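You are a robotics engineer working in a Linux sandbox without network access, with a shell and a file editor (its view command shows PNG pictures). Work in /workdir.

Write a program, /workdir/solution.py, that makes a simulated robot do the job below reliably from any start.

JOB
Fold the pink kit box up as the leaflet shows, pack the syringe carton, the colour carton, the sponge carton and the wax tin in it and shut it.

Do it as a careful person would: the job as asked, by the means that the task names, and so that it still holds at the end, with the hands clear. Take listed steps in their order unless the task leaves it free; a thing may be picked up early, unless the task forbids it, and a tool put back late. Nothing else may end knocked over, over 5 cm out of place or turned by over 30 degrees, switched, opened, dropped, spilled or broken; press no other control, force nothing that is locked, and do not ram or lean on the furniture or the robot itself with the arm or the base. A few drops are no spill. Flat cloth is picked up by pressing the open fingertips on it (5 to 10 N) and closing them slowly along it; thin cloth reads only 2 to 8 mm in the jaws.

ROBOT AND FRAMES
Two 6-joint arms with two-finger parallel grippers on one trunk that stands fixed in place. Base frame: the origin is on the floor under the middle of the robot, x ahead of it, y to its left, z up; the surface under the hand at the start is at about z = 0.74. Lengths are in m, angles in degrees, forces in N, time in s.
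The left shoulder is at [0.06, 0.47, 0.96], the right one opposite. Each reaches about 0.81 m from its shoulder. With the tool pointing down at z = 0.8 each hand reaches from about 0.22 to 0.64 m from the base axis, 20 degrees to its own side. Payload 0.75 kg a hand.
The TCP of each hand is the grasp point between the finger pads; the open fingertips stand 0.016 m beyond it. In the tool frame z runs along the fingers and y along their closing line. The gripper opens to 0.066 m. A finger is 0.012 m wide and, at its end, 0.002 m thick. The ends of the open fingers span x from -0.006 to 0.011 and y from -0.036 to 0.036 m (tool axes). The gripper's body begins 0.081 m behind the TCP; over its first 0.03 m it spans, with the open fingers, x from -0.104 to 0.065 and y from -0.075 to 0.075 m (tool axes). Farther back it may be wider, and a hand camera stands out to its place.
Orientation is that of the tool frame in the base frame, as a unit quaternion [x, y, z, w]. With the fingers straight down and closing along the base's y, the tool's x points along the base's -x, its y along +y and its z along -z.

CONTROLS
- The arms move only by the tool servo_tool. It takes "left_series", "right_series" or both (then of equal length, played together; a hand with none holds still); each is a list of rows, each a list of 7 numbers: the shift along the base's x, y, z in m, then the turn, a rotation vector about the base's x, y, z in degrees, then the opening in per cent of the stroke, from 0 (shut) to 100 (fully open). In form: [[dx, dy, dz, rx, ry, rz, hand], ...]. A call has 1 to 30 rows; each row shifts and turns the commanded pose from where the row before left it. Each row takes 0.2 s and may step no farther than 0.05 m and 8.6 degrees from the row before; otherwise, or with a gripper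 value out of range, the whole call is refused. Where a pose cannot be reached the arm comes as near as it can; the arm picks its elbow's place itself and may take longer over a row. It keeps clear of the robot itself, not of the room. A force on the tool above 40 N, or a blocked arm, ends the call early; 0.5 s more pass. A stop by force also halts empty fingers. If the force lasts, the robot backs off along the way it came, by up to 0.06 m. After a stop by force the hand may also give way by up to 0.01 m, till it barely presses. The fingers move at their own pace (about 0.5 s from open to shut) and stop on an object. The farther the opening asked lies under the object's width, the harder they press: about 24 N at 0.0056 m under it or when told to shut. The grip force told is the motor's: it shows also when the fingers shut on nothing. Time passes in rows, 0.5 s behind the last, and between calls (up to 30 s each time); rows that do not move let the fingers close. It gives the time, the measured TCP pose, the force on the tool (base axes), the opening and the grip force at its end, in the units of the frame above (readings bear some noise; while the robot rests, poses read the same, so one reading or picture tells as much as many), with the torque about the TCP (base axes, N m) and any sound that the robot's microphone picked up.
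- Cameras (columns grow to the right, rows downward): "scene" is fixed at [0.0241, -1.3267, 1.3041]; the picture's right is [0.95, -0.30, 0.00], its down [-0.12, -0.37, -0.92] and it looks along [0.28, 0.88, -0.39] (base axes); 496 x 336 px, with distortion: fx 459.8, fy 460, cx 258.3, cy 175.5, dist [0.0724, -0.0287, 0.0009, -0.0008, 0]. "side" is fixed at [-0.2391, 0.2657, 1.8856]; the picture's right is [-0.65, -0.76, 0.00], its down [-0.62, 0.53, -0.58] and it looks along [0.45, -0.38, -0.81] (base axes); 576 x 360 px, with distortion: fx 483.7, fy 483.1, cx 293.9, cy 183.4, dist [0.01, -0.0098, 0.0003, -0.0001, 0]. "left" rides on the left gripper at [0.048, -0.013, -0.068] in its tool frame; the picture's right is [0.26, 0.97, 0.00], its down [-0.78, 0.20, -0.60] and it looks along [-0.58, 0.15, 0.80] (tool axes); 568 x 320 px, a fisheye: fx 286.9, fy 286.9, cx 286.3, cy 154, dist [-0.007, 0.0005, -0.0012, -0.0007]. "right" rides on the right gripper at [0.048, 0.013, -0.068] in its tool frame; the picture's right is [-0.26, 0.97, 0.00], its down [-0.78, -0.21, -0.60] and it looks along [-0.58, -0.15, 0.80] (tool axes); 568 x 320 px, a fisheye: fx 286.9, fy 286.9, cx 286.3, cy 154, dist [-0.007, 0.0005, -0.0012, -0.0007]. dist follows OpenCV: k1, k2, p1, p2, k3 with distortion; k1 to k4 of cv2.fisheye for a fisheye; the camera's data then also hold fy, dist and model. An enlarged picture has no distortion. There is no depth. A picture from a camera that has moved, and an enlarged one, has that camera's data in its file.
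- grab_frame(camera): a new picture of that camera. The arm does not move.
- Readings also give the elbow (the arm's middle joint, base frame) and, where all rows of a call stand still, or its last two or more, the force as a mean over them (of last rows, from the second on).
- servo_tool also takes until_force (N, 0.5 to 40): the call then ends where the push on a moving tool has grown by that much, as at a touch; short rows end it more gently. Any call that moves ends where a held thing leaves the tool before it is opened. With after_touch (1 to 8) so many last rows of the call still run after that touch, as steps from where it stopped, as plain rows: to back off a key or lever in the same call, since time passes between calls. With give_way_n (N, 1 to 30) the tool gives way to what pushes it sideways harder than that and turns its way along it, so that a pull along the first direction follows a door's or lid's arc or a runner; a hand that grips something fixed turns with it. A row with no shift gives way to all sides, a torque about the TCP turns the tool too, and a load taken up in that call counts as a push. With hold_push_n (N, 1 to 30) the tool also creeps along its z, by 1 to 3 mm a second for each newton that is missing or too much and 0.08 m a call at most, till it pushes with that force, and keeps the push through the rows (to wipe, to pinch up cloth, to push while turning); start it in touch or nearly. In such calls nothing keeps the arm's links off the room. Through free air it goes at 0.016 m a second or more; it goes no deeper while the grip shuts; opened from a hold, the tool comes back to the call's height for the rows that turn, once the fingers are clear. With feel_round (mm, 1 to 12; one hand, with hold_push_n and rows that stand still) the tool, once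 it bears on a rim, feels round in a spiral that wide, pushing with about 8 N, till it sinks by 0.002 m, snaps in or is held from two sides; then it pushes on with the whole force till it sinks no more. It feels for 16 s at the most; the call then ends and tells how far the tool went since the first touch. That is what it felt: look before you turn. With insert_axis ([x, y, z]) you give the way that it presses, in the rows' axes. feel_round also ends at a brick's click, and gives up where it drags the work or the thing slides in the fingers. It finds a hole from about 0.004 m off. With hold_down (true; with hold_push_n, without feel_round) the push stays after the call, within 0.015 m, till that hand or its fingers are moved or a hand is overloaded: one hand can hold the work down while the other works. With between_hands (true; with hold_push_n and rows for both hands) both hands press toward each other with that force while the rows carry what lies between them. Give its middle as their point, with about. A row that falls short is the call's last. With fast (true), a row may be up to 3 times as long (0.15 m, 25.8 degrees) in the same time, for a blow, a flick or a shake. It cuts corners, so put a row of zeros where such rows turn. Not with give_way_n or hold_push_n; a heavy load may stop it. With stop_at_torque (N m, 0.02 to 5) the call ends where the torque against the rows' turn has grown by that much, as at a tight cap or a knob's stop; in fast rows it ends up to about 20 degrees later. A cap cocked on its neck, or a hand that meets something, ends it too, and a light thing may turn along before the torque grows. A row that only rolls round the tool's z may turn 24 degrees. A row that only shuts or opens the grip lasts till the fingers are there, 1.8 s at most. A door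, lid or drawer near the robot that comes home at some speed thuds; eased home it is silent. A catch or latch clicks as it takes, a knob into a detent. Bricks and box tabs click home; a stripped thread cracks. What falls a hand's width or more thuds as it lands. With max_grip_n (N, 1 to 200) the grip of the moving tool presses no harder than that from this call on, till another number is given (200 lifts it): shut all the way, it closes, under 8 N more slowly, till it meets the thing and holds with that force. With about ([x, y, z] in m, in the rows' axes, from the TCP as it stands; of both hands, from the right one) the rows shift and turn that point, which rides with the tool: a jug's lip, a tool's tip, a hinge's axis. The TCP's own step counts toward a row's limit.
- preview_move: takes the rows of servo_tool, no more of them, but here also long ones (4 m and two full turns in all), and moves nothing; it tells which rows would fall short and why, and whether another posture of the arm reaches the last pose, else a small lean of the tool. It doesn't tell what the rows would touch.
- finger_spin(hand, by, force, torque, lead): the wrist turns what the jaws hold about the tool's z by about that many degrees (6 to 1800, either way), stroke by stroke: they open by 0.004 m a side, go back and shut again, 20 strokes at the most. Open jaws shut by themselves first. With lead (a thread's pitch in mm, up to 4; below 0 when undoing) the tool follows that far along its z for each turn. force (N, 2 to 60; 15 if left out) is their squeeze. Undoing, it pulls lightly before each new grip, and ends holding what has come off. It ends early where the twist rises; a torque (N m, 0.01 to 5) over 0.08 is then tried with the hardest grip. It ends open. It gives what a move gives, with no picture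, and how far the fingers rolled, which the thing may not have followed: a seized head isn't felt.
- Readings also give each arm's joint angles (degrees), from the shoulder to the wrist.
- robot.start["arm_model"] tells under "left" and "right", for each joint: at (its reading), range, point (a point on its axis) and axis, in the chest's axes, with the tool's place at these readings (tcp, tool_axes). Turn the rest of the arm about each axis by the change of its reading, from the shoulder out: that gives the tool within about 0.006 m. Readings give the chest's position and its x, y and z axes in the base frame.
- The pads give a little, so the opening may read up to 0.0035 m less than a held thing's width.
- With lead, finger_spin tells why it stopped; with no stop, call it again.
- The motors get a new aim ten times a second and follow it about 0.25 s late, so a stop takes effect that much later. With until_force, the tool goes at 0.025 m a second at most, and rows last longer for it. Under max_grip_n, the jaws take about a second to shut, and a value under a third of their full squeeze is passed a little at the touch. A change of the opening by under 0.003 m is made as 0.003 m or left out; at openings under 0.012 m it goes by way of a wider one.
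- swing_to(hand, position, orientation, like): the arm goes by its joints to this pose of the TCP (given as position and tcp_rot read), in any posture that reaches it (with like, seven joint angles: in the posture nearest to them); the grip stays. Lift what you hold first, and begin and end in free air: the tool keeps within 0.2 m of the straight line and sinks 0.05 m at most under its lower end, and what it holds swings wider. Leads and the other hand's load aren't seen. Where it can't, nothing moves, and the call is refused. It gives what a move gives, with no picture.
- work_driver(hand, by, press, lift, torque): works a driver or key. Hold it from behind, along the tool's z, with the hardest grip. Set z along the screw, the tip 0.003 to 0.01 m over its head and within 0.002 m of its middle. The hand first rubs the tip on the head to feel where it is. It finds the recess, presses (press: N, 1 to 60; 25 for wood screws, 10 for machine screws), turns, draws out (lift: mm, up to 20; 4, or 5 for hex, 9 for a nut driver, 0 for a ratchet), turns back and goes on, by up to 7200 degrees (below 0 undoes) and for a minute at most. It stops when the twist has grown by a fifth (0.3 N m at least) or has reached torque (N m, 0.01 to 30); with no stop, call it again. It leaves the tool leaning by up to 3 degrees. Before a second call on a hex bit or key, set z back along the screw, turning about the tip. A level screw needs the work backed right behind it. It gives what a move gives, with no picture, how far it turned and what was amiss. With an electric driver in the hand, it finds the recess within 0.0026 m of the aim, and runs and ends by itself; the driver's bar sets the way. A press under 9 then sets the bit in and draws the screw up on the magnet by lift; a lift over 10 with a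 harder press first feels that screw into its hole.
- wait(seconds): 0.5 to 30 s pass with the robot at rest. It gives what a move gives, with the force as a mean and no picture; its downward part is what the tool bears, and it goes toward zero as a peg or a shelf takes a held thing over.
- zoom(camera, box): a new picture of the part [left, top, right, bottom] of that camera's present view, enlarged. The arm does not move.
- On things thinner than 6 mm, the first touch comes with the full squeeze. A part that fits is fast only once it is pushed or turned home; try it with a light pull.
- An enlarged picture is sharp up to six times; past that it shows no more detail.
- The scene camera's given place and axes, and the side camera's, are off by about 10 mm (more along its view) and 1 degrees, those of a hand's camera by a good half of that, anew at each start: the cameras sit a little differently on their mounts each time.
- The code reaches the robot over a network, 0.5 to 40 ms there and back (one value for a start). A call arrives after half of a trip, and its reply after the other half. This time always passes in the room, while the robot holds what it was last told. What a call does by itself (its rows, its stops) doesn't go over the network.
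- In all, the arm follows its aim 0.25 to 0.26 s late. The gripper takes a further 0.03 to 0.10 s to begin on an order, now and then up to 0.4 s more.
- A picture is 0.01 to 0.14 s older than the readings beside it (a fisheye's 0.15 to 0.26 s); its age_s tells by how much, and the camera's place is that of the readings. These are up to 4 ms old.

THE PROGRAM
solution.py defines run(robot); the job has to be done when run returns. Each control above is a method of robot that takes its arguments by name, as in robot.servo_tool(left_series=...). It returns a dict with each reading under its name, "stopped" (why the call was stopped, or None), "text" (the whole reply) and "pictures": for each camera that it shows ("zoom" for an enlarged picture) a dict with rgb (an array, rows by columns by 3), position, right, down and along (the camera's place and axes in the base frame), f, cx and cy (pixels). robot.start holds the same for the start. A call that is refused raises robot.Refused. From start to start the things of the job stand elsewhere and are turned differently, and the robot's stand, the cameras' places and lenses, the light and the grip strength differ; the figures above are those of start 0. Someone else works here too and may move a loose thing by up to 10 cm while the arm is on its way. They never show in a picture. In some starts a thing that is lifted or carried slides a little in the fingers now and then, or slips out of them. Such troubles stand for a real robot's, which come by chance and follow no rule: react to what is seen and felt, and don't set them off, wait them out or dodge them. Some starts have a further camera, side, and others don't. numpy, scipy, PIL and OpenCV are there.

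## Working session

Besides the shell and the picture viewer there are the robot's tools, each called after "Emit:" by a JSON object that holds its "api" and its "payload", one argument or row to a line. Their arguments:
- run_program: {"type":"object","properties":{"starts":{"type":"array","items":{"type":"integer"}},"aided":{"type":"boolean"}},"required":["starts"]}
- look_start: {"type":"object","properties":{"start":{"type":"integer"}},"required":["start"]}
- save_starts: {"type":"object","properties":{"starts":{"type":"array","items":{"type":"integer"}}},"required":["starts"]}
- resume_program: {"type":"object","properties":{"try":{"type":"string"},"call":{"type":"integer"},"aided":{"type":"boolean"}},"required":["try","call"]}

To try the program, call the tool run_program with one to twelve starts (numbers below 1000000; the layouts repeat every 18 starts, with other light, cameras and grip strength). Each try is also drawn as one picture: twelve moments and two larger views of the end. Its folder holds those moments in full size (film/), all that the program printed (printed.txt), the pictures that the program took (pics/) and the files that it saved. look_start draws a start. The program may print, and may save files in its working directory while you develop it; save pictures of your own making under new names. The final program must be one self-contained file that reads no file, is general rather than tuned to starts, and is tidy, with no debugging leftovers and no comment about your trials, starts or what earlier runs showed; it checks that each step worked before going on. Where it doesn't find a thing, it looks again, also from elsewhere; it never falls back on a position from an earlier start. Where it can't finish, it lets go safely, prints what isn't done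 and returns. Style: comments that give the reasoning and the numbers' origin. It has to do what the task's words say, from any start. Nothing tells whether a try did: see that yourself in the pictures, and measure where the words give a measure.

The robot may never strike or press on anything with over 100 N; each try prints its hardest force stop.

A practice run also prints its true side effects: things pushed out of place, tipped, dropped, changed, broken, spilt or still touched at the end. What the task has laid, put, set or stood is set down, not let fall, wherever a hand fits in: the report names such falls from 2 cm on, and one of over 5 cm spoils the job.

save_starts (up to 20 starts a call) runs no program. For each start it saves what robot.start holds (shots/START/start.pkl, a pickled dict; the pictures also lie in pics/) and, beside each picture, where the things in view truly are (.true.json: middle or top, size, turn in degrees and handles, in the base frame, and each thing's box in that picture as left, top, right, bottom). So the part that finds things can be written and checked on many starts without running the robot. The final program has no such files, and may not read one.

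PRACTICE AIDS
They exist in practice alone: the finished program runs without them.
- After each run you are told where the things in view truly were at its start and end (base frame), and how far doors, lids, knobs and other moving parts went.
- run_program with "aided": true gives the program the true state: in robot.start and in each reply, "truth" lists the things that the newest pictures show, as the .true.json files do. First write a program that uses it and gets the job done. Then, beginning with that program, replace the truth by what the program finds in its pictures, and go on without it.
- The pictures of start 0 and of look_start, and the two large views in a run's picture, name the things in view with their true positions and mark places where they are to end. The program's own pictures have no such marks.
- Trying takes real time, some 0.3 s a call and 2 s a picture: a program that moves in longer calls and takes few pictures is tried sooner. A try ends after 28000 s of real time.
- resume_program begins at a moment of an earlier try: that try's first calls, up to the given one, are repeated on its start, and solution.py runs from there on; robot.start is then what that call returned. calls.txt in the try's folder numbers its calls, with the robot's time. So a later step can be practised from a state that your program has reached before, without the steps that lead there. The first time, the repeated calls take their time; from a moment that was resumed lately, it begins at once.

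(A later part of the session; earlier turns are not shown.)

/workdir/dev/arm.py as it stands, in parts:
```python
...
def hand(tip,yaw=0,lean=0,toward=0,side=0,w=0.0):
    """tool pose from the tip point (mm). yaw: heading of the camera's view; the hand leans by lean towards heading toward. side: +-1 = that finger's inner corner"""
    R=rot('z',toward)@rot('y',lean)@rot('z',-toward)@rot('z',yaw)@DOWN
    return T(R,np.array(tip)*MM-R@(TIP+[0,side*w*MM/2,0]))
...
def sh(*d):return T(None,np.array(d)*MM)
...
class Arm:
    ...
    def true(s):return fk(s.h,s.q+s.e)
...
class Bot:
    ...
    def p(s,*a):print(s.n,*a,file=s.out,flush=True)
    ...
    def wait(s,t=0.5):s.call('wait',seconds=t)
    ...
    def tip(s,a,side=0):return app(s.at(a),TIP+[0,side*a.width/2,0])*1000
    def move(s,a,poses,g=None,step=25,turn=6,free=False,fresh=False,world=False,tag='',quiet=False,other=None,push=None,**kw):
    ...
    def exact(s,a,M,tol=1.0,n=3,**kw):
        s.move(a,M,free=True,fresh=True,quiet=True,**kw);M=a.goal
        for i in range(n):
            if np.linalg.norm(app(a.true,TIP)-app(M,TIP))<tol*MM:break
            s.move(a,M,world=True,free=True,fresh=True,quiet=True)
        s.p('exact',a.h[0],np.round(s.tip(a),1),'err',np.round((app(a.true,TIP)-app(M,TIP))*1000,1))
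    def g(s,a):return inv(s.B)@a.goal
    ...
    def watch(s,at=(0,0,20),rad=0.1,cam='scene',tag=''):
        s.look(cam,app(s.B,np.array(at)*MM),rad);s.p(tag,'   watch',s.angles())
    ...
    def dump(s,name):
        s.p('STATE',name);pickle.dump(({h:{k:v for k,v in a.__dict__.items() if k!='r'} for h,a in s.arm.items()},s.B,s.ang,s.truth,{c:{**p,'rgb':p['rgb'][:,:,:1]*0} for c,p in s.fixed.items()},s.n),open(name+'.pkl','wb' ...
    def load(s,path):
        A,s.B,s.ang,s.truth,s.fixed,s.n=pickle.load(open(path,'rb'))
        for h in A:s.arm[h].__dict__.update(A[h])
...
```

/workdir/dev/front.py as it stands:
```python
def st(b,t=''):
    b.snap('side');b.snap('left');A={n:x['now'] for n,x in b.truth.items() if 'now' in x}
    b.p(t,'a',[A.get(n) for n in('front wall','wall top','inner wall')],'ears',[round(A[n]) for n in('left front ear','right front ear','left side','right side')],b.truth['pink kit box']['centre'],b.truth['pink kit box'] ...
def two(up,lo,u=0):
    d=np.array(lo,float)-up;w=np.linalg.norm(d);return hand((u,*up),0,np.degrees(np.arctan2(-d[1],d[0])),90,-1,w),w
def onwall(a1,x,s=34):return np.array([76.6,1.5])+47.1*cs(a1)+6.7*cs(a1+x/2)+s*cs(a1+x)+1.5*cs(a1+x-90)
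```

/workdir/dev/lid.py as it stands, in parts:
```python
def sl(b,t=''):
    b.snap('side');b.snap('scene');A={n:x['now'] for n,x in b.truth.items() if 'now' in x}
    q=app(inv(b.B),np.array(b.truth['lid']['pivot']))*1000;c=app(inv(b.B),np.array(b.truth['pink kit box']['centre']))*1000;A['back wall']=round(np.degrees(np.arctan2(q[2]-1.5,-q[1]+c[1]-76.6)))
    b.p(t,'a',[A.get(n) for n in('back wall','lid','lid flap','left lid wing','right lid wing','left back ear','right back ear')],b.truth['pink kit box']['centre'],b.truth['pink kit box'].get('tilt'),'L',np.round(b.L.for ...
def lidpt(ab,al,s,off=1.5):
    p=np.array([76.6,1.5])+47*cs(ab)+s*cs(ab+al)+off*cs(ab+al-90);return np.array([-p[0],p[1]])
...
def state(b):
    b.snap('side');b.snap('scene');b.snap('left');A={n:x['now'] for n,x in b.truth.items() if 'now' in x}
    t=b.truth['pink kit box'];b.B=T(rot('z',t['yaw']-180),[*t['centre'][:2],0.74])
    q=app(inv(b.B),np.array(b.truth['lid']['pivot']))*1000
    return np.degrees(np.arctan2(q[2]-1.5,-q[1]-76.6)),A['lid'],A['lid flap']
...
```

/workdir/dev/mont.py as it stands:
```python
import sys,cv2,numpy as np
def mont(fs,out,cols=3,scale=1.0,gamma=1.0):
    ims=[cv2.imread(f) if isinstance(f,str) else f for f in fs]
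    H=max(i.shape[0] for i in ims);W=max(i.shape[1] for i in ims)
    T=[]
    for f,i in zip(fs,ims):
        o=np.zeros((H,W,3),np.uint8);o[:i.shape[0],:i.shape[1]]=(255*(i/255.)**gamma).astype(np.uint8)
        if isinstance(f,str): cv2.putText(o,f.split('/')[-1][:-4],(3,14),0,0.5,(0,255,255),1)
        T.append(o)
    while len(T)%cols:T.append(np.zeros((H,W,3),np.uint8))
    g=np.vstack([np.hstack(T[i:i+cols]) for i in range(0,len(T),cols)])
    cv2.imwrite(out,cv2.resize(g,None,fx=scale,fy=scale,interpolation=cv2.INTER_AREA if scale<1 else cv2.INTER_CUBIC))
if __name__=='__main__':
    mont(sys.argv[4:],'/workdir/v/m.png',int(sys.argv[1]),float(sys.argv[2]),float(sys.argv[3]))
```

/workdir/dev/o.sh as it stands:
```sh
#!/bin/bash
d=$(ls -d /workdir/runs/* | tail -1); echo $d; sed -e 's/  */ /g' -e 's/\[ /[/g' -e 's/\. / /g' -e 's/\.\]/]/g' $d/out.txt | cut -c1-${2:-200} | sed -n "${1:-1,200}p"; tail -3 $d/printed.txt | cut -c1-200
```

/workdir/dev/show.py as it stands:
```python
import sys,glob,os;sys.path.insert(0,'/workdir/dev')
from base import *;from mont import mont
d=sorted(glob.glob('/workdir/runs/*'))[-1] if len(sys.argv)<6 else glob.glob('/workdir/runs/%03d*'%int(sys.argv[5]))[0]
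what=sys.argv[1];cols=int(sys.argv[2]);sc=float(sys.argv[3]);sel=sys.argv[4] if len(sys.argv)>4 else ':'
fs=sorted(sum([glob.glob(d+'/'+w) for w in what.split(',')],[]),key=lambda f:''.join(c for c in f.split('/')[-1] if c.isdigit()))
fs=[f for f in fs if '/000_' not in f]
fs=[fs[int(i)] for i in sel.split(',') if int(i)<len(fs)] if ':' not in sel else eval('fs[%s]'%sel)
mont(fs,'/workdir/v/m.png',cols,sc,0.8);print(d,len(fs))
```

Emit:
{"api": "resume_program", "payload": {
  "try": "050_start4",
  "call": 910,
  "aided": true
}}

```text
start 4: the program ran to its end; ended at 1440 s after 70 calls; force stops 0; side effects: kit box flap is still touched; picture: runs/052_start4/film.png
truly, at the start (base frame, m): pink kit box middle [0.4, -0.085, 0.741], turned 175.0 degrees; syringe carton middle [0.437, 0.173, 0.749], turned -162.0 degrees; pink kit box inside top [0.4, -0.087, 0.743], turned 175.0 degrees; colour carton middle [0.324, 0.275, 0.749], turned -94.0 degrees; sponge carton middle [0.541, 0.097, 0.749], turned -90.0 degrees; wax tin middle [0.625, 0.196, 0.749], turned 97.0 degrees; pink kit box right side middle [0.285, -0.075, 0.741], turned to 0.0 degrees (shut 90.0, open 0.0); pink kit box right back ear middle [0.277, -0.174, 0.741], turned to 0.0 degrees (shut 90.0, open 0.0); pink kit box back wall middle [0.391, -0.185, 0.741], turned to -0.0 degrees (shut 90.0, open 0.0); pink kit box front wall middle [0.409, 0.014, 0.741], turned to -0.0 degrees (shut 90.0, open 0.0); pink kit box right front ear middle [0.295, 0.027, 0.741], turned to -0.0 degrees (shut 90.0, open 0.0); pink kit box wall top middle [0.412, 0.041, 0.741], turned to -0.0 degrees (shut 90.0, open 0.0); pink kit box left side middle [0.515, -0.096, 0.741], turned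 to 0.0 degrees (shut 90.0, open 0.0); pink kit box inner wall middle [0.414, 0.068, 0.741], turned to 0.0 degrees (shut 90.0, open 0.0); pink kit box right lid wing middle [0.278, -0.274, 0.741], turned to 0.0 degrees (shut 90.0, open 0.0); pink kit box lid middle [0.383, -0.28, 0.741], turned to 0.0 degrees (shut 90.0, open 0.0)
truly, at the end (base frame, m): pink kit box middle [0.399, -0.021, 0.741], turned -178.0 degrees; syringe carton middle [0.437, 0.173, 0.749], turned -162.0 degrees; colour carton middle [0.324, 0.275, 0.749], turned -94.0 degrees; sponge carton middle [0.541, 0.097, 0.749], turned -90.0 degrees; wax tin middle [0.625, 0.196, 0.749], turned 97.0 degrees; pink kit box lid flap middle [0.396, 0.041, 0.863], turned to 12.2 degrees (shut 90.0, open 0.0); pink kit box lid middle [0.399, -0.04, 0.823], turned to 67.5 degrees (shut 90.0, open 0.0); pink kit box wall top middle [0.396, 0.052, 0.789], turned to 84.5 degrees (shut 90.0, open 0.0); pink kit box back wall middle [0.401, -0.101, 0.765], turned to 83.7 degrees (shut 90.0, open 0.0); pink kit box inner wall middle [0.396, 0.048, 0.766], turned to 94.6 degrees (shut 90.0, open 0.0); pink kit box front wall middle [0.396, 0.055, 0.765], turned to 89.4 degrees (shut 90.0, open 0.0); pink kit box left lid wing middle [0.484, -0.026, 0.809], turned to 96.4 degrees (shut 90.0, open 0.0); pink kit box left back ear middle [0.466, -0.092, 0.765], turned to 89.8 degrees (shut 90.0, open 0.0); pink kit box right back ear middle [0.336, -0.096, 0.765], turned to 90.8 degrees (shut 90.0, open 0.0); pink kit box right lid wing middle [0.313, -0.032, 0.809], turned to 94.3 degrees (shut 90.0, open 0.0); pink kit box left side middle [0.49, -0.018, 0.765], turned to 89.0 degrees (shut 90.0, open 0.0)
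truly, parts that move: pink kit box right side turns from 90 (shut) to 0 (open) degrees: 0 at the start, 0 to 89.7 on the way, 89.7 at the end; pink kit box right back ear turns from 90 (shut) to 0 (open) degrees: 0 at the start, 0 to 94.2 on the way, 90.8 at the end; pink kit box back wall turns from 90 (shut) to 0 (open) degrees: -0 at the start, -0 to 90.1 on the way, 83.7 at the end; pink kit box front wall turns from 90 (shut) to 0 (open) degrees: -0 at the start, -0 to 90 on the way, 89.4 at the end; pink kit box right front ear turns from 90 (shut) to 0 (open) degrees: -0 at the start, -0 to -0 on the way, -0 at the end; pink kit box wall top turns from 90 (shut) to 0 (open) degrees: -0 at the start, -0 to 84.5 on the way, 84.5 at the end; pink kit box left side turns from 90 (shut) to 0 (open) degrees: 0 at the start, 0 to 89 on the way, 89 at the end; pink kit box inner wall turns from 90 (shut) to 0 (open) degrees: 0 at the start, 0 to 94.6 on the way, 94.6 at the end
```

```bash
cd /workdir/dev; ./o.sh 1,80 150 | sed -E 's/(a \[[^,]*,[^,]*,[^,]*),[^]]*\]/\1]/'; python3 show.py 'pics/*zoom.png' 3 0.8
```

```text
/workdir/runs/052_start4
914 slide r tip [0.3 -18.7 80.4] err [0.3 1.2 -1.6] F [2 2 -1] w 0.0 G 23.5 
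917 84.56957783615586 70.1 61.3
927 exact l [-1.3 70.1 97.7] err [-1.3 -0.2 -1 ]
929 tip [1.3 62.7 89.9] [1] [-1 3 2]
931 a [85, 69.5, 77.3] [0.398, -0.026, 0.741] 0 L [-1 3 2]
935 tip [2.3 51.3 86.6] [np.float64(2.5279285932303495)] [-2 4 2]
937 a [85, 71.0, 93.0] [0.399, -0.032, 0.741] 0 L [-2 4 2]
940 tip [-0.4 57.3 72.8] [np.float64(2.5279285932303495)] [-0 -1 1]
942 a [87, 79.8, 65.1] [0.4, -0.034, 0.741] 0 L [-0 -1 1]
945 tip [0.4 58.5 60.7] [np.float64(2.5279285932303495)] [-1 2 3]
947 a [87, 85.6, 52.3] [0.4, -0.035, 0.741] 0 L [-1 2 3]
950 tip [1.6 57.9 57.7] [np.float64(2.5279285932303495)] [-2 3 1]
952 a [89, 86.3, 40.1] [0.4, -0.035, 0.741] 0 L [-2 3 1]
953 watch bw=89.2 fw=89.4 iw=94.6 lbe=94.8 lfe=89.6 llw=96.4 ls=89.0 l=86.3 lf=40.1 rbe=90.9 rfe=89.6 rlw=94.3 rs=89.7 wt=84.5 [0.4, -0.035, 0.741] -1
953 STATE s3
954 off l tip [2 83.9 64.1] err [2 -1.1 3.1] F [1 -2 -2] w 0.0 G 21.0 
956 a [89, 85.9, 40.1] [0.4, -0.035, 0.741] 0 L [1 -2 -2]
962 press l tip [-3.8 53.3 57.1] err [-3.8 1.3 -2.9] F [0 0 2] w 0.0 G 20.6 
964 a [91, 85.7, 39.4] [0.4, -0.035, 0.741] 0 L [0 0 2]
965 press l tip [-4 52.2 52.1] err [-4 0.2 -0.9] F [-0 0 7] w 0.0 G 20.5 
967 a [89, 89.1, 12.1] [0.4, -0.035, 0.741] 0 L [-0 0 7]
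968 press l tip [-3.8 52.1 50.7] err [-3.8 0.1 0.7] F [-1 2 11] w 0.0 G 20.3 
970 a [88, 90.1, 6.0] [0.4, -0.035, 0.741] 0 L [-1 2 11]
975 a [83, 69.9, 11.7] [0.399, -0.021, 0.741] 0 L [0 0 -1]
978 a [83, 67.5, 12.2] [0.399, -0.021, 0.741] 0 L [1 -1 -0]
979 watch bw=83.7 fw=89.4 iw=94.6 lbe=89.8 lfe=89.6 llw=96.4 ls=89.0 l=67.5 lf=12.2 rbe=90.8 rfe=89.6 rlw=94.3 rs=89.7 wt=84.5 [0.399, -0.021, 0.741] 
980 watch bw=83.7 fw=89.4 iw=94.6 lbe=89.8 lfe=89.6 llw=96.4 ls=89.0 l=67.5 lf=12.2 rbe=90.8 rfe=89.6 rlw=94.3 rs=89.7 wt=84.5 [0.399, -0.021, 0.741] 
/workdir/runs/052_start4 3
```

View /workdir/v/m.png

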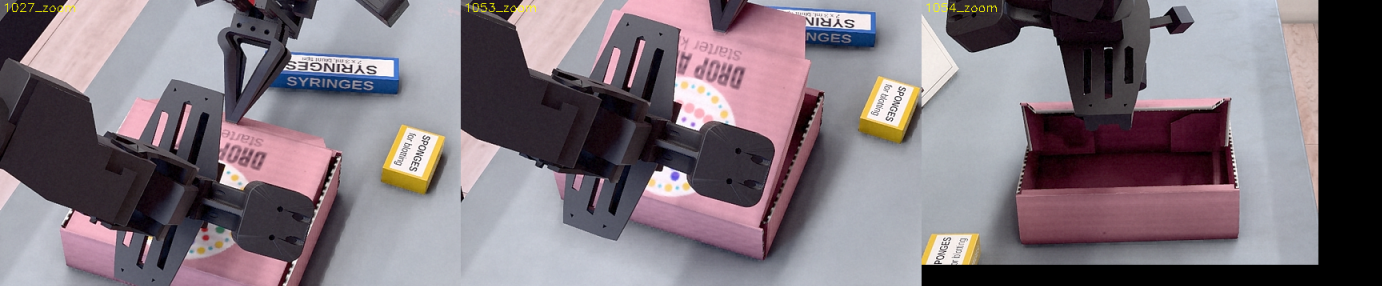

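```bash
cd /workdir/dev
cat > e40.py <<'E'
def main(b):
    b.load('/workdir/runs/050_start4/s1.pkl');R,L=b.R,b.L;L.side=0;R.side=0
    ab,al,af=state(b);t0=ab+al;b.p(ab,al,af)
    def H(t,s,up=0,w=36,dip=46):
        return hand((0,*lidpt(86,t-86,s,1.5+up)),0,dip-(180-t),90,-1,w)
    b.move(L,[hand((0,140,140),0,30,90),H(t0,140,25)],g=36,free=True,quiet=True);b.exact(L,H(t0,134,6))
    b.move(L,H(t0+1,132),step=3,push=[0,0,-2],tag='take');sl(b)
    b.move(R,[sh(0,-20,30)@b.g(R),hand((0,-130,90),-90,35,-90)],g=50,quiet=True);state(b)
    b.move(R,hand((0,-95,34),-90,35,-90),free=True,quiet=True);b.exact(R,hand((0,-84,34),-90,35,-90));sl(b);b.dump('s2');v0=b.tip(R)[1]
    b.move(R,[b.g(R)]*2,push=[0,2,0],quiet=True)
    for t,s,F in((t0,122,2),(t0,112,4),(t0,104,5),(163,104,5),(167,104,5),(170,104,5)):
        b.move(L,H(t,s),step=3,push=[0,-F,-2],tag='tuck');sl(b);b.p(np.round(b.tip(L,1),1),np.round(b.tip(R),1))
    b.watch((0,50,50),0.12,'side');b.dump('s3')
    b.move(L,[H(170,112,0,40,35),H(170,120,0,55,15)],g=[40,55],step=3,push=[0,0,-3],tag='off');sl(b)
    for t,f in((175,4),(179,6),(181,8)):b.move(L,H(t,122,0,55,0),step=3,push=[0,0,-f],tag='press');sl(b)
    b.wait(30);b.move(L,[H(178,122,0,55,0),H(170,122,40,55,10)],step=5,push=[0,0,0],quiet=True);sl(b)
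    b.move(R,sh(0,-50,60)@b.g(R),push=[0,0,0],quiet=True);sl(b)
    b.wait(30);sl(b);b.watch((0,0,50),0.12,'side');b.watch((0,0,50),0.12)
E
./mk.sh base.py vis.py arm.py comp.py ear.py front.py lid.py e40.py
```

```text
(no output)
```

Emit:
{"api": "resume_program", "payload": {
  "try": "050_start4",
  "call": 910,
  "aided": true
}}

```text
start 4: the program ran to its end; ended at 1440 s after 72 calls; force stops 0; side effects: none; picture: runs/053_start4/film.png
truly, at the start (base frame, m): pink kit box middle [0.4, -0.085, 0.741], turned 175.0 degrees; syringe carton middle [0.437, 0.173, 0.749], turned -162.0 degrees; pink kit box inside top [0.4, -0.087, 0.743], turned 175.0 degrees; colour carton middle [0.324, 0.275, 0.749], turned -94.0 degrees; sponge carton middle [0.541, 0.097, 0.749], turned -90.0 degrees; wax tin middle [0.625, 0.196, 0.749], turned 97.0 degrees; pink kit box right side middle [0.285, -0.075, 0.741], turned to 0.0 degrees (shut 90.0, open 0.0); pink kit box right back ear middle [0.277, -0.174, 0.741], turned to 0.0 degrees (shut 90.0, open 0.0); pink kit box back wall middle [0.391, -0.185, 0.741], turned to -0.0 degrees (shut 90.0, open 0.0); pink kit box front wall middle [0.409, 0.014, 0.741], turned to -0.0 degrees (shut 90.0, open 0.0); pink kit box right front ear middle [0.295, 0.027, 0.741], turned to -0.0 degrees (shut 90.0, open 0.0); pink kit box wall top middle [0.412, 0.041, 0.741], turned to -0.0 degrees (shut 90.0, open 0.0); pink kit box left side middle [0.515, -0.096, 0.741], turned to 0.0 degrees (shut 90.0, open 0.0); pink kit box inner wall middle [0.414, 0.068, 0.741], turned to 0.0 degrees (shut 90.0, open 0.0); pink kit box right lid wing middle [0.278, -0.274, 0.741], turned to 0.0 degrees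 (shut 90.0, open 0.0); pink kit box lid middle [0.383, -0.28, 0.741], turned to 0.0 degrees (shut 90.0, open 0.0)
truly, at the end (base frame, m): pink kit box middle [0.394, -0.016, 0.741], turned -179.0 degrees; syringe carton middle [0.437, 0.173, 0.749], turned -162.0 degrees; pink kit box inside top [0.395, -0.017, 0.743], turned -179.0 degrees; colour carton middle [0.324, 0.275, 0.749], turned -94.0 degrees; sponge carton middle [0.541, 0.097, 0.749], turned -90.0 degrees; wax tin middle [0.625, 0.196, 0.749], turned 97.0 degrees; pink kit box wall top middle [0.393, 0.058, 0.789], turned to 84.4 degrees (shut 90.0, open 0.0); pink kit box lid middle [0.395, -0.023, 0.785], turned to 94.9 degrees (shut 90.0, open 0.0); pink kit box inner wall middle [0.393, 0.054, 0.766], turned to 94.6 degrees (shut 90.0, open 0.0); pink kit box lid flap middle [0.393, 0.049, 0.763], turned to 84.8 degrees (shut 90.0, open 0.0); pink kit box front wall middle [0.393, 0.061, 0.765], turned to 89.4 degrees (shut 90.0, open 0.0); pink kit box back wall middle [0.396, -0.093, 0.765], turned to 87.5 degrees (shut 90.0, open 0.0); pink kit box left front ear middle [0.455, 0.059, 0.765], turned to 89.6 degrees (shut 90.0, open 0.0); pink kit box right front ear middle [0.33, 0.056, 0.765], turned to 89.6 degrees (shut 90.0, open 0.0); pink kit box left lid wing middle [0.48, -0.019, 0.767], turned to 96.4 degrees (shut 90.0, open 0.0); pink kit box right back ear middle [0.331, -0.091, 0.765], turned to 89.8 degrees (shut 90.0, open 0.0)
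truly, parts that move: pink kit box right side turns from 90 (shut) to 0 (open) degrees: 0 at the start, 0 to 89.7 on the way, 89.7 at the end; pink kit box right back ear turns from 90 (shut) to 0 (open) degrees: 0 at the start, 0 to 89.8 on the way, 89.8 at the end; pink kit box back wall turns from 90 (shut) to 0 (open) degrees: -0 at the start, -0 to 88.3 on the way, 87.5 at the end; pink kit box front wall turns from 90 (shut) to 0 (open) degrees: -0 at the start, -0 to 89.4 on the way, 89.4 at the end; pink kit box right front ear turns from 90 (shut) to 0 (open) degrees: -0 at the start, -0 to 89.6 on the way, 89.6 at the end; pink kit box wall top turns from 90 (shut) to 0 (open) degrees: -0 at the start, -0 to 84.5 on the way, 84.4 at the end; pink kit box left side turns from 90 (shut) to 0 (open) degrees: 0 at the start, 0 to 89.7 on the way, 89.7 at the end; pink kit box inner wall turns from 90 (shut) to 0 (open) degrees: 0 at the start, 0 to 94.6 on the way, 94.6 at the end
```

```bash
cd /workdir/dev; ./o.sh 1,80 150 | sed -E 's/(a \[[^,]*,[^,]*,[^,]*),[^]]*\]/\1]/'; python3 show.py 'pics/*zoom.png' 3 0.8
```

```text
/workdir/runs/053_start4
913 85.74948809779394 71.4 61.3
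923 exact l [1.2 57.1 99.9] err [1.2 -0.1 -0.3]
924 take l tip [-0.9 60.1 89.9] err [-0.9 1.6 -1.6] F [-0 -1 0] w 35.9 G 0.0 
926 a [87, 71.3, 61.3] [0.397, -0.025, 0.741] 0 L [0 -1 0]
936 exact r [0.4 -84.5 33.4] err [0.4 -0.5 -0.6]
938 a [86, 73.9, 61.2] [0.395, -0.036, 0.741] 0 L [-1 1 1]
938 STATE s2
940 tuck l tip [-0.7 50.1 87.2] err [-0.7 1.6 -2.8] F [-1 4 0] w 36.3 G 0.6 
942 a [85, 72.3, 78.0] [0.396, -0.035, 0.741] 0 L [-1 4 0]
942 [-0.7 66.8 80.1] [0.6 -84.4 34.1]
943 tuck l tip [-1.3 39.6 84.8] err [-1.3 0.3 -1.3] F [-1 5 2] w 36.3 G 1.0 
945 a [85, 71.8, 102.5] [0.396, -0.035, 0.741] 0 L [-1 5 2]
945 [-1.3 56.3 77.7] [0.7 -84.5 34.2]
946 tuck l tip [-1.3 31.4 81.5] err [-1.3 -0.6 -1.5] F [-2 6 2] w 36.3 G 1.1 
948 a [86, 72.8, 122.5] [0.396, -0.036, 0.741] 0 L [-2 6 2]
948 [-1.3 48.1 74.4] [0.8 -84.6 34.2]
949 tuck l tip [-1.7 31.1 73 ] err [-1.7 -3.8 1.5] F [2 -0 -0] w 36.3 G 0.5 
951 a [85, 74.6, 124.2] [0.395, -0.036, 0.741] 0 L [2 -0 -0]
951 [-1.6 46.9 64.1] [0.8 -84.7 34.5]
952 tuck l tip [-1.5 32.2 65.9] err [-1.5 -4 2.4] F [2 -1 -0] w 35.9 G 0.5 
954 a [86, 77.7, 125.4] [0.395, -0.036, 0.741] 0 L [2 -1 -0]
954 [-1.5 47.1 55.9] [0.8 -84.6 34.6]
955 tuck l tip [-2.9 34.1 59.3] err [-2.9 -2.8 2 ] F [0 0 2] w 36.3 G 1.5 
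957 a [86, 80.8, 124.1] [0.394, -0.036, 0.741] 0 L [0 0 2]
957 [-2.9 48.6 48.5] [0.9 -84.5 34.8]
958 watch bw=86.1 fw=89.4 iw=94.6 lbe=89.3 lfe=89.6 llw=96.4 ls=89.0 l=80.8 lf=124.1 rbe=99.8 rfe=89.6 rlw=93.9 rs=89.7 wt=84.5 [0.394, -0.036, 0.741]
958 STATE s3
959 off l tip [-2.7 67.5 66.4] err [-2.7 2.1 -1.9] F [-2 3 1] w 54.8 G 0.7 
961 a [86, 81.2, 91.7] [0.394, -0.017, 0.741] 0 L [-2 3 1]
962 press l tip [-3 70.8 58 ] err [-3 1.9 -4.9] F [-2 4 2] w 54.4 G 0.1 
964 a [87, 87.8, 90.3] [0.395, -0.017, 0.741] 0 L [-2 4 2]
965 press l tip [-3.1 72.6 45.5] err [-3.1 3 -7 ] F [1 -4 1] w 54.4 G 0.1 
967 a [87, 92.9, 86.8] [0.394, -0.016, 0.741] 0 L [2 -4 1]
968 press l tip [-2.9 72.7 40.9] err [-2.9 3.1 -6.4] F [2 -3 3] w 54.4 G 0.0 
970 a [88, 94.4, 85.5] [0.394, -0.016, 0.741] 0 L [2 -3 3]
974 a [88, 94.9, 84.8] [0.394, -0.016, 0.741] 0 L [1 -2 -1]
977 a [88, 94.9, 84.8] [0.394, -0.016, 0.741] 0 L [2 -0 -2]
980 a [88, 94.9, 84.8] [0.394, -0.016, 0.741] 0 L [1 1 -1]
981 watch bw=87.5 fw=89.4 iw=94.6 lbe=89.8 lfe=89.6 llw=96.4 ls=89.7 l=94.9 lf=84.8 rbe=99.8 rfe=89.6 rlw=93.8 rs=89.7 wt=84.4 [0.394, -0.016, 0.741] 
982 watch bw=87.5 fw=89.4 iw=94.6 lbe=89.8 lfe=89.6 llw=96.4 ls=89.7 l=94.9 lf=84.8 rbe=89.8 rfe=89.6 rlw=93.8 rs=89.7 wt=84.4 [0.394, -0.016, 0.741] 
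/workdir/runs/053_start4 3
```

View /workdir/v/m.png

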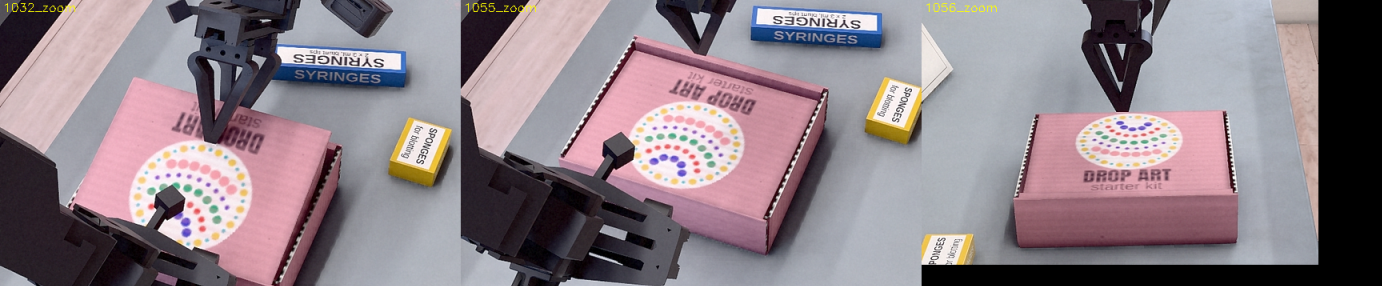

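```bash
cd /workdir/dev
cat t8.py; python3 - <<'E'
import pickle,json,glob,numpy as np
for s in range(18):
    d=pickle.load(open(f'/workdir/shots/{s}/start.pkl','rb'));t={}
    for f in glob.glob(f'/workdir/shots/{s}/pics/*.true.json'):
        j=json.load(open(f))
        for x in (j if isinstance(j,list) else j['things']):t[x['name']]=x
    g=lambda n:'%4d %4d %3d %4d'%(*[round(1000*v) for v in t[n]['centre']],t[n].get('yaw',0)) if n in t else ' '*18
    print('%2d'%s,*[g(n)+' |' for n in('pink kit box','syringe carton','colour carton','sponge carton','wax tin')],np.round(d['pictures']['scene']['position'],1),'side' in d['pictures'])
E
python3 t8.py scene 12 9 13 8 2 17 7 16
```

```text
import sys;sys.path.insert(0,'/workdir/dev')
from base import *
def ortho(p,res=0.004,z=0.74):
    xs=np.arange(0.9,-0.05,-res);ys=np.arange(0.7,-0.8,-res)
    X=np.stack([*np.meshgrid(xs,ys,indexing='ij'),np.full((len(xs),len(ys)),z)],-1)
    uv=project(p,app(inv(campose(p)),X)).astype(np.float32)
    im=cv2.remap(p['rgb'],uv[...,0],uv[...,1],cv2.INTER_LINEAR)
    im=(255*(im/255.)**0.7).astype(np.uint8)
    for x in(0.2,0.4,0.6):im[int((0.9-x)/res),::4]=(255,255,0)
    im[::4,int(0.7/res)]=(255,255,0)
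    return im
ims=[]
for s in map(int,sys.argv[2:]):
    p=pickle.load(open(f'/workdir/shots/{s}/start.pkl','rb'))['pictures'][sys.argv[1]]
    im=ortho(p,0.0045);cv2.putText(im,str(s),(5,20),0,0.6,(0,255,0),2);ims.append(im)
cv2.imwrite('/workdir/v/m.png',np.vstack([np.hstack(ims[i:i+4]) for i in range(0,len(ims),4)])[...,::-1])
 0  414 -265 741  159 |  275  139 749    4 |  263  -35 749  113 |  529  -23 749  -40 |  409  -23 749  118 | [ 0.  -1.3  1.3] True
 1  383 -199 741 -178 |  306  266 749    0 |  409   80 749  114 |  525  162 749 -103 |  258   32 749  -32 | [-0.   1.   1.3] True
 2  343 -167 741 -150 |  519   47 749   -4 |  516  186 749  -10 |  302  185 749   41 |  332   87 749  174 | [0.1 0.7 1.1] True
 3  436 -136 741  171 |  522  236 749 -140 |  411  230 749    2 |  370  134 749  133 |  267  235 749    0 | [ 0.1 -0.9  1.2] True
 4  400  -85 741  175 |  437  173 749 -162 |  324  275 749  -94 |  541   97 749  -90 |  625  196 749   97 | [0.3 0.8 1.2] True
 5  352 -110 741  172 |  505   79 749  -15 |  570  313 749   44 |  475  195 749  152 |  378  189 749  168 | [0.3 0.8 1.1] True
 6  420 -225 741 -150 |  459  181 749  141 |  569    7 749   97 |  289  169 749  165 |  373   28 749  -28 | [ 0.1 -1.   1.1] True
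 7  453  -33 741  180 |  672  168 749  -37 |  555  218 749  170 |  391  209 749 -117 |  622  294 749  -87 | [ 0.1 -1.   1.4] True
 8  312  -79 741 -167 |  494   92 749  169 |  486  230 749   84 |  389  241 749  122 |  300  296 749  -89 | [ 0.1 -0.9  1.1] True
 9  314 -111 741  168 |  362  146 749  -12 |  592  144 749 -142 |  230  223 749  -83 |  404  253 749  -72 | [0.1 0.7 1.1] True
10  480 -154 741 -169 |  641  110 749  -83 |  576  259 749 -137 |  545  142 749 -162 |  449  133 749    1 | [0.2 1.2 1.1] True
11  423 -326 741 -170 |  595  -37 749  103 |  301    6 749   42 |  461  106 749  -52 |  418  -91 749 -168 | [0.1 0.6 1.1] True
12  264 -184 741 -170 |  368   61 749    7 |  359  231 749   80 |  495   60 749  150 |  243  140 749  -43 | [ 0.  -0.9  1.1] True
13  321 -265 741  175 |  495  -53 749 -146 |  322  -30 749  -94 |  246   20 749 -150 |  384   56 749  152 | [ 0.  -1.   1.2] True
14  384 -120 741 -173 |  552  119 749  110 |  406  301 749  -33 |  345  138 749  -32 |  239  263 749  119 | [0.2 0.8 1.1] True
15  462 -205 741  165 |  554  132 749  100 |  346   58 749  123 |  225  106 749 -139 |  330  158 749  -89 | [0.1 0.7 1.2] True
16  519 -245 741 -173 |  361   30 749  -85 |  587   65 749 -157 |  269 -155 749  130 |  245   58 749  -98 | [0.1 0.6 1.2] True
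17  359 -292 741  159 |  407  -60 749  -14 |  477   68 749  -64 |  277  -72 749   48 |  347   85 749  -64 | [ 0.2 -1.1  1. ] True
```

View /workdir/v/m.png

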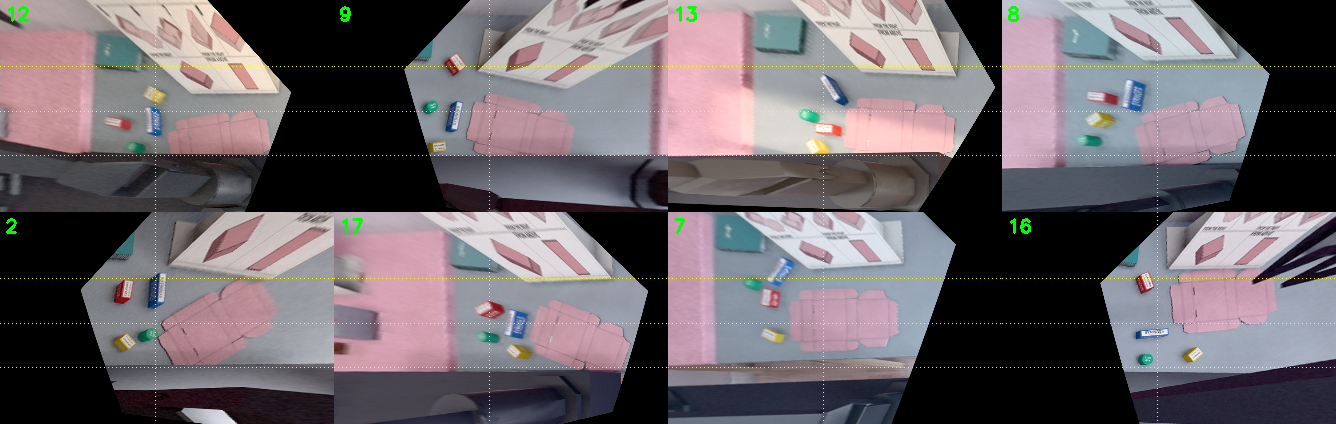

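```bash
cd /workdir/dev; ls ../shots/12/pics ../runs/053_start4/pics | head -20; python3 mont.py 3 0.75 1.0 ../shots/{12,13,16}/pics/000_right.png ../shots/{12,13,16}/pics/000_left.png ../shots/{10,2,17}/pics/000_left.png; python3 -c "import cv2;print(cv2.__version__,hasattr(cv2,'SIFT_create'))"; python3 - <<'E'
import pickle,numpy as np
for s in range(18):
    d=pickle.load(open(f'/workdir/shots/{s}/start.pkl','rb'))
    print(s,np.round(np.array(d['left_position'])*1000).astype(int),np.round(np.array(d['right_position'])*1000).astype(int),end=' | ' if s%2==0 else '\n')
print({k:(v if k!='rgb' else v.shape) for k,v in d['pictures']['left'].items()})
E
```

```text
../runs/053_start4/pics:
1000_scene.json
1000_scene.png
1002_side.json
1002_side.png
1003_scene.json
1003_scene.png
1004_left.json
1004_left.png
1011_side.json
1011_side.png
1012_scene.json
1012_scene.png
1015_side.json
1015_side.png
1016_scene.json
1016_scene.png
1018_side.json
1018_side.png
1019_scene.json
4.12.0 True
0 [ 348   60 1029] [ 371 -298  982] | 1 [382 168 981] [ 270 -105 1058]
2 [ 353  225 1034] [340 -92 974] | 3 [364 259 969] [ 347  -62 1007]
4 [ 411  251 1018] [339 -98 970] | 5 [422 290 990] [ 331 -121  995]
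6 [ 332  123 1033] [ 356 -218 1030] | 7 [ 380  290 1012] [ 279  -75 1060]
8 [ 340  244 1047] [282 -56 943] | 9 [ 403  249 1009] [348 -50 987]
10 [ 314  729 1057] [ 328 -130  997] | 11 [351  26 975] [ 368 -305 1002]
12 [ 274   93 1056] [ 373 -186 1002] | 13 [ 350   49 1023] [ 374 -354 1020]
14 [369 195 991] [ 278  -78 1051] | 15 [ 322  149 1036] [ 336 -108 1028]
16 [ 342   86 1008] [ 430 -323 1045] | 17 [ 284   50 1069] [ 389 -406 1012]
{'position': array([0.2384, 0.0357, 1.1379]), 'right': array([-0.2492,  0.9682,  0.0213]), 'down': array([0.7814, 0.1881, 0.5949]), 'along': array([ 0.5721,  0.1649, -0.8035]), 'f': 286.9, 'cx': 286.3, 'cy': 154.0, 'fy': 286.9, 'dist': array([-0.007 ,  0.0005, -0.0012, -0.0007]), 'model': 'fisheye', 'age_s': 0.194, 'rgb': (320, 568, 3)}
```

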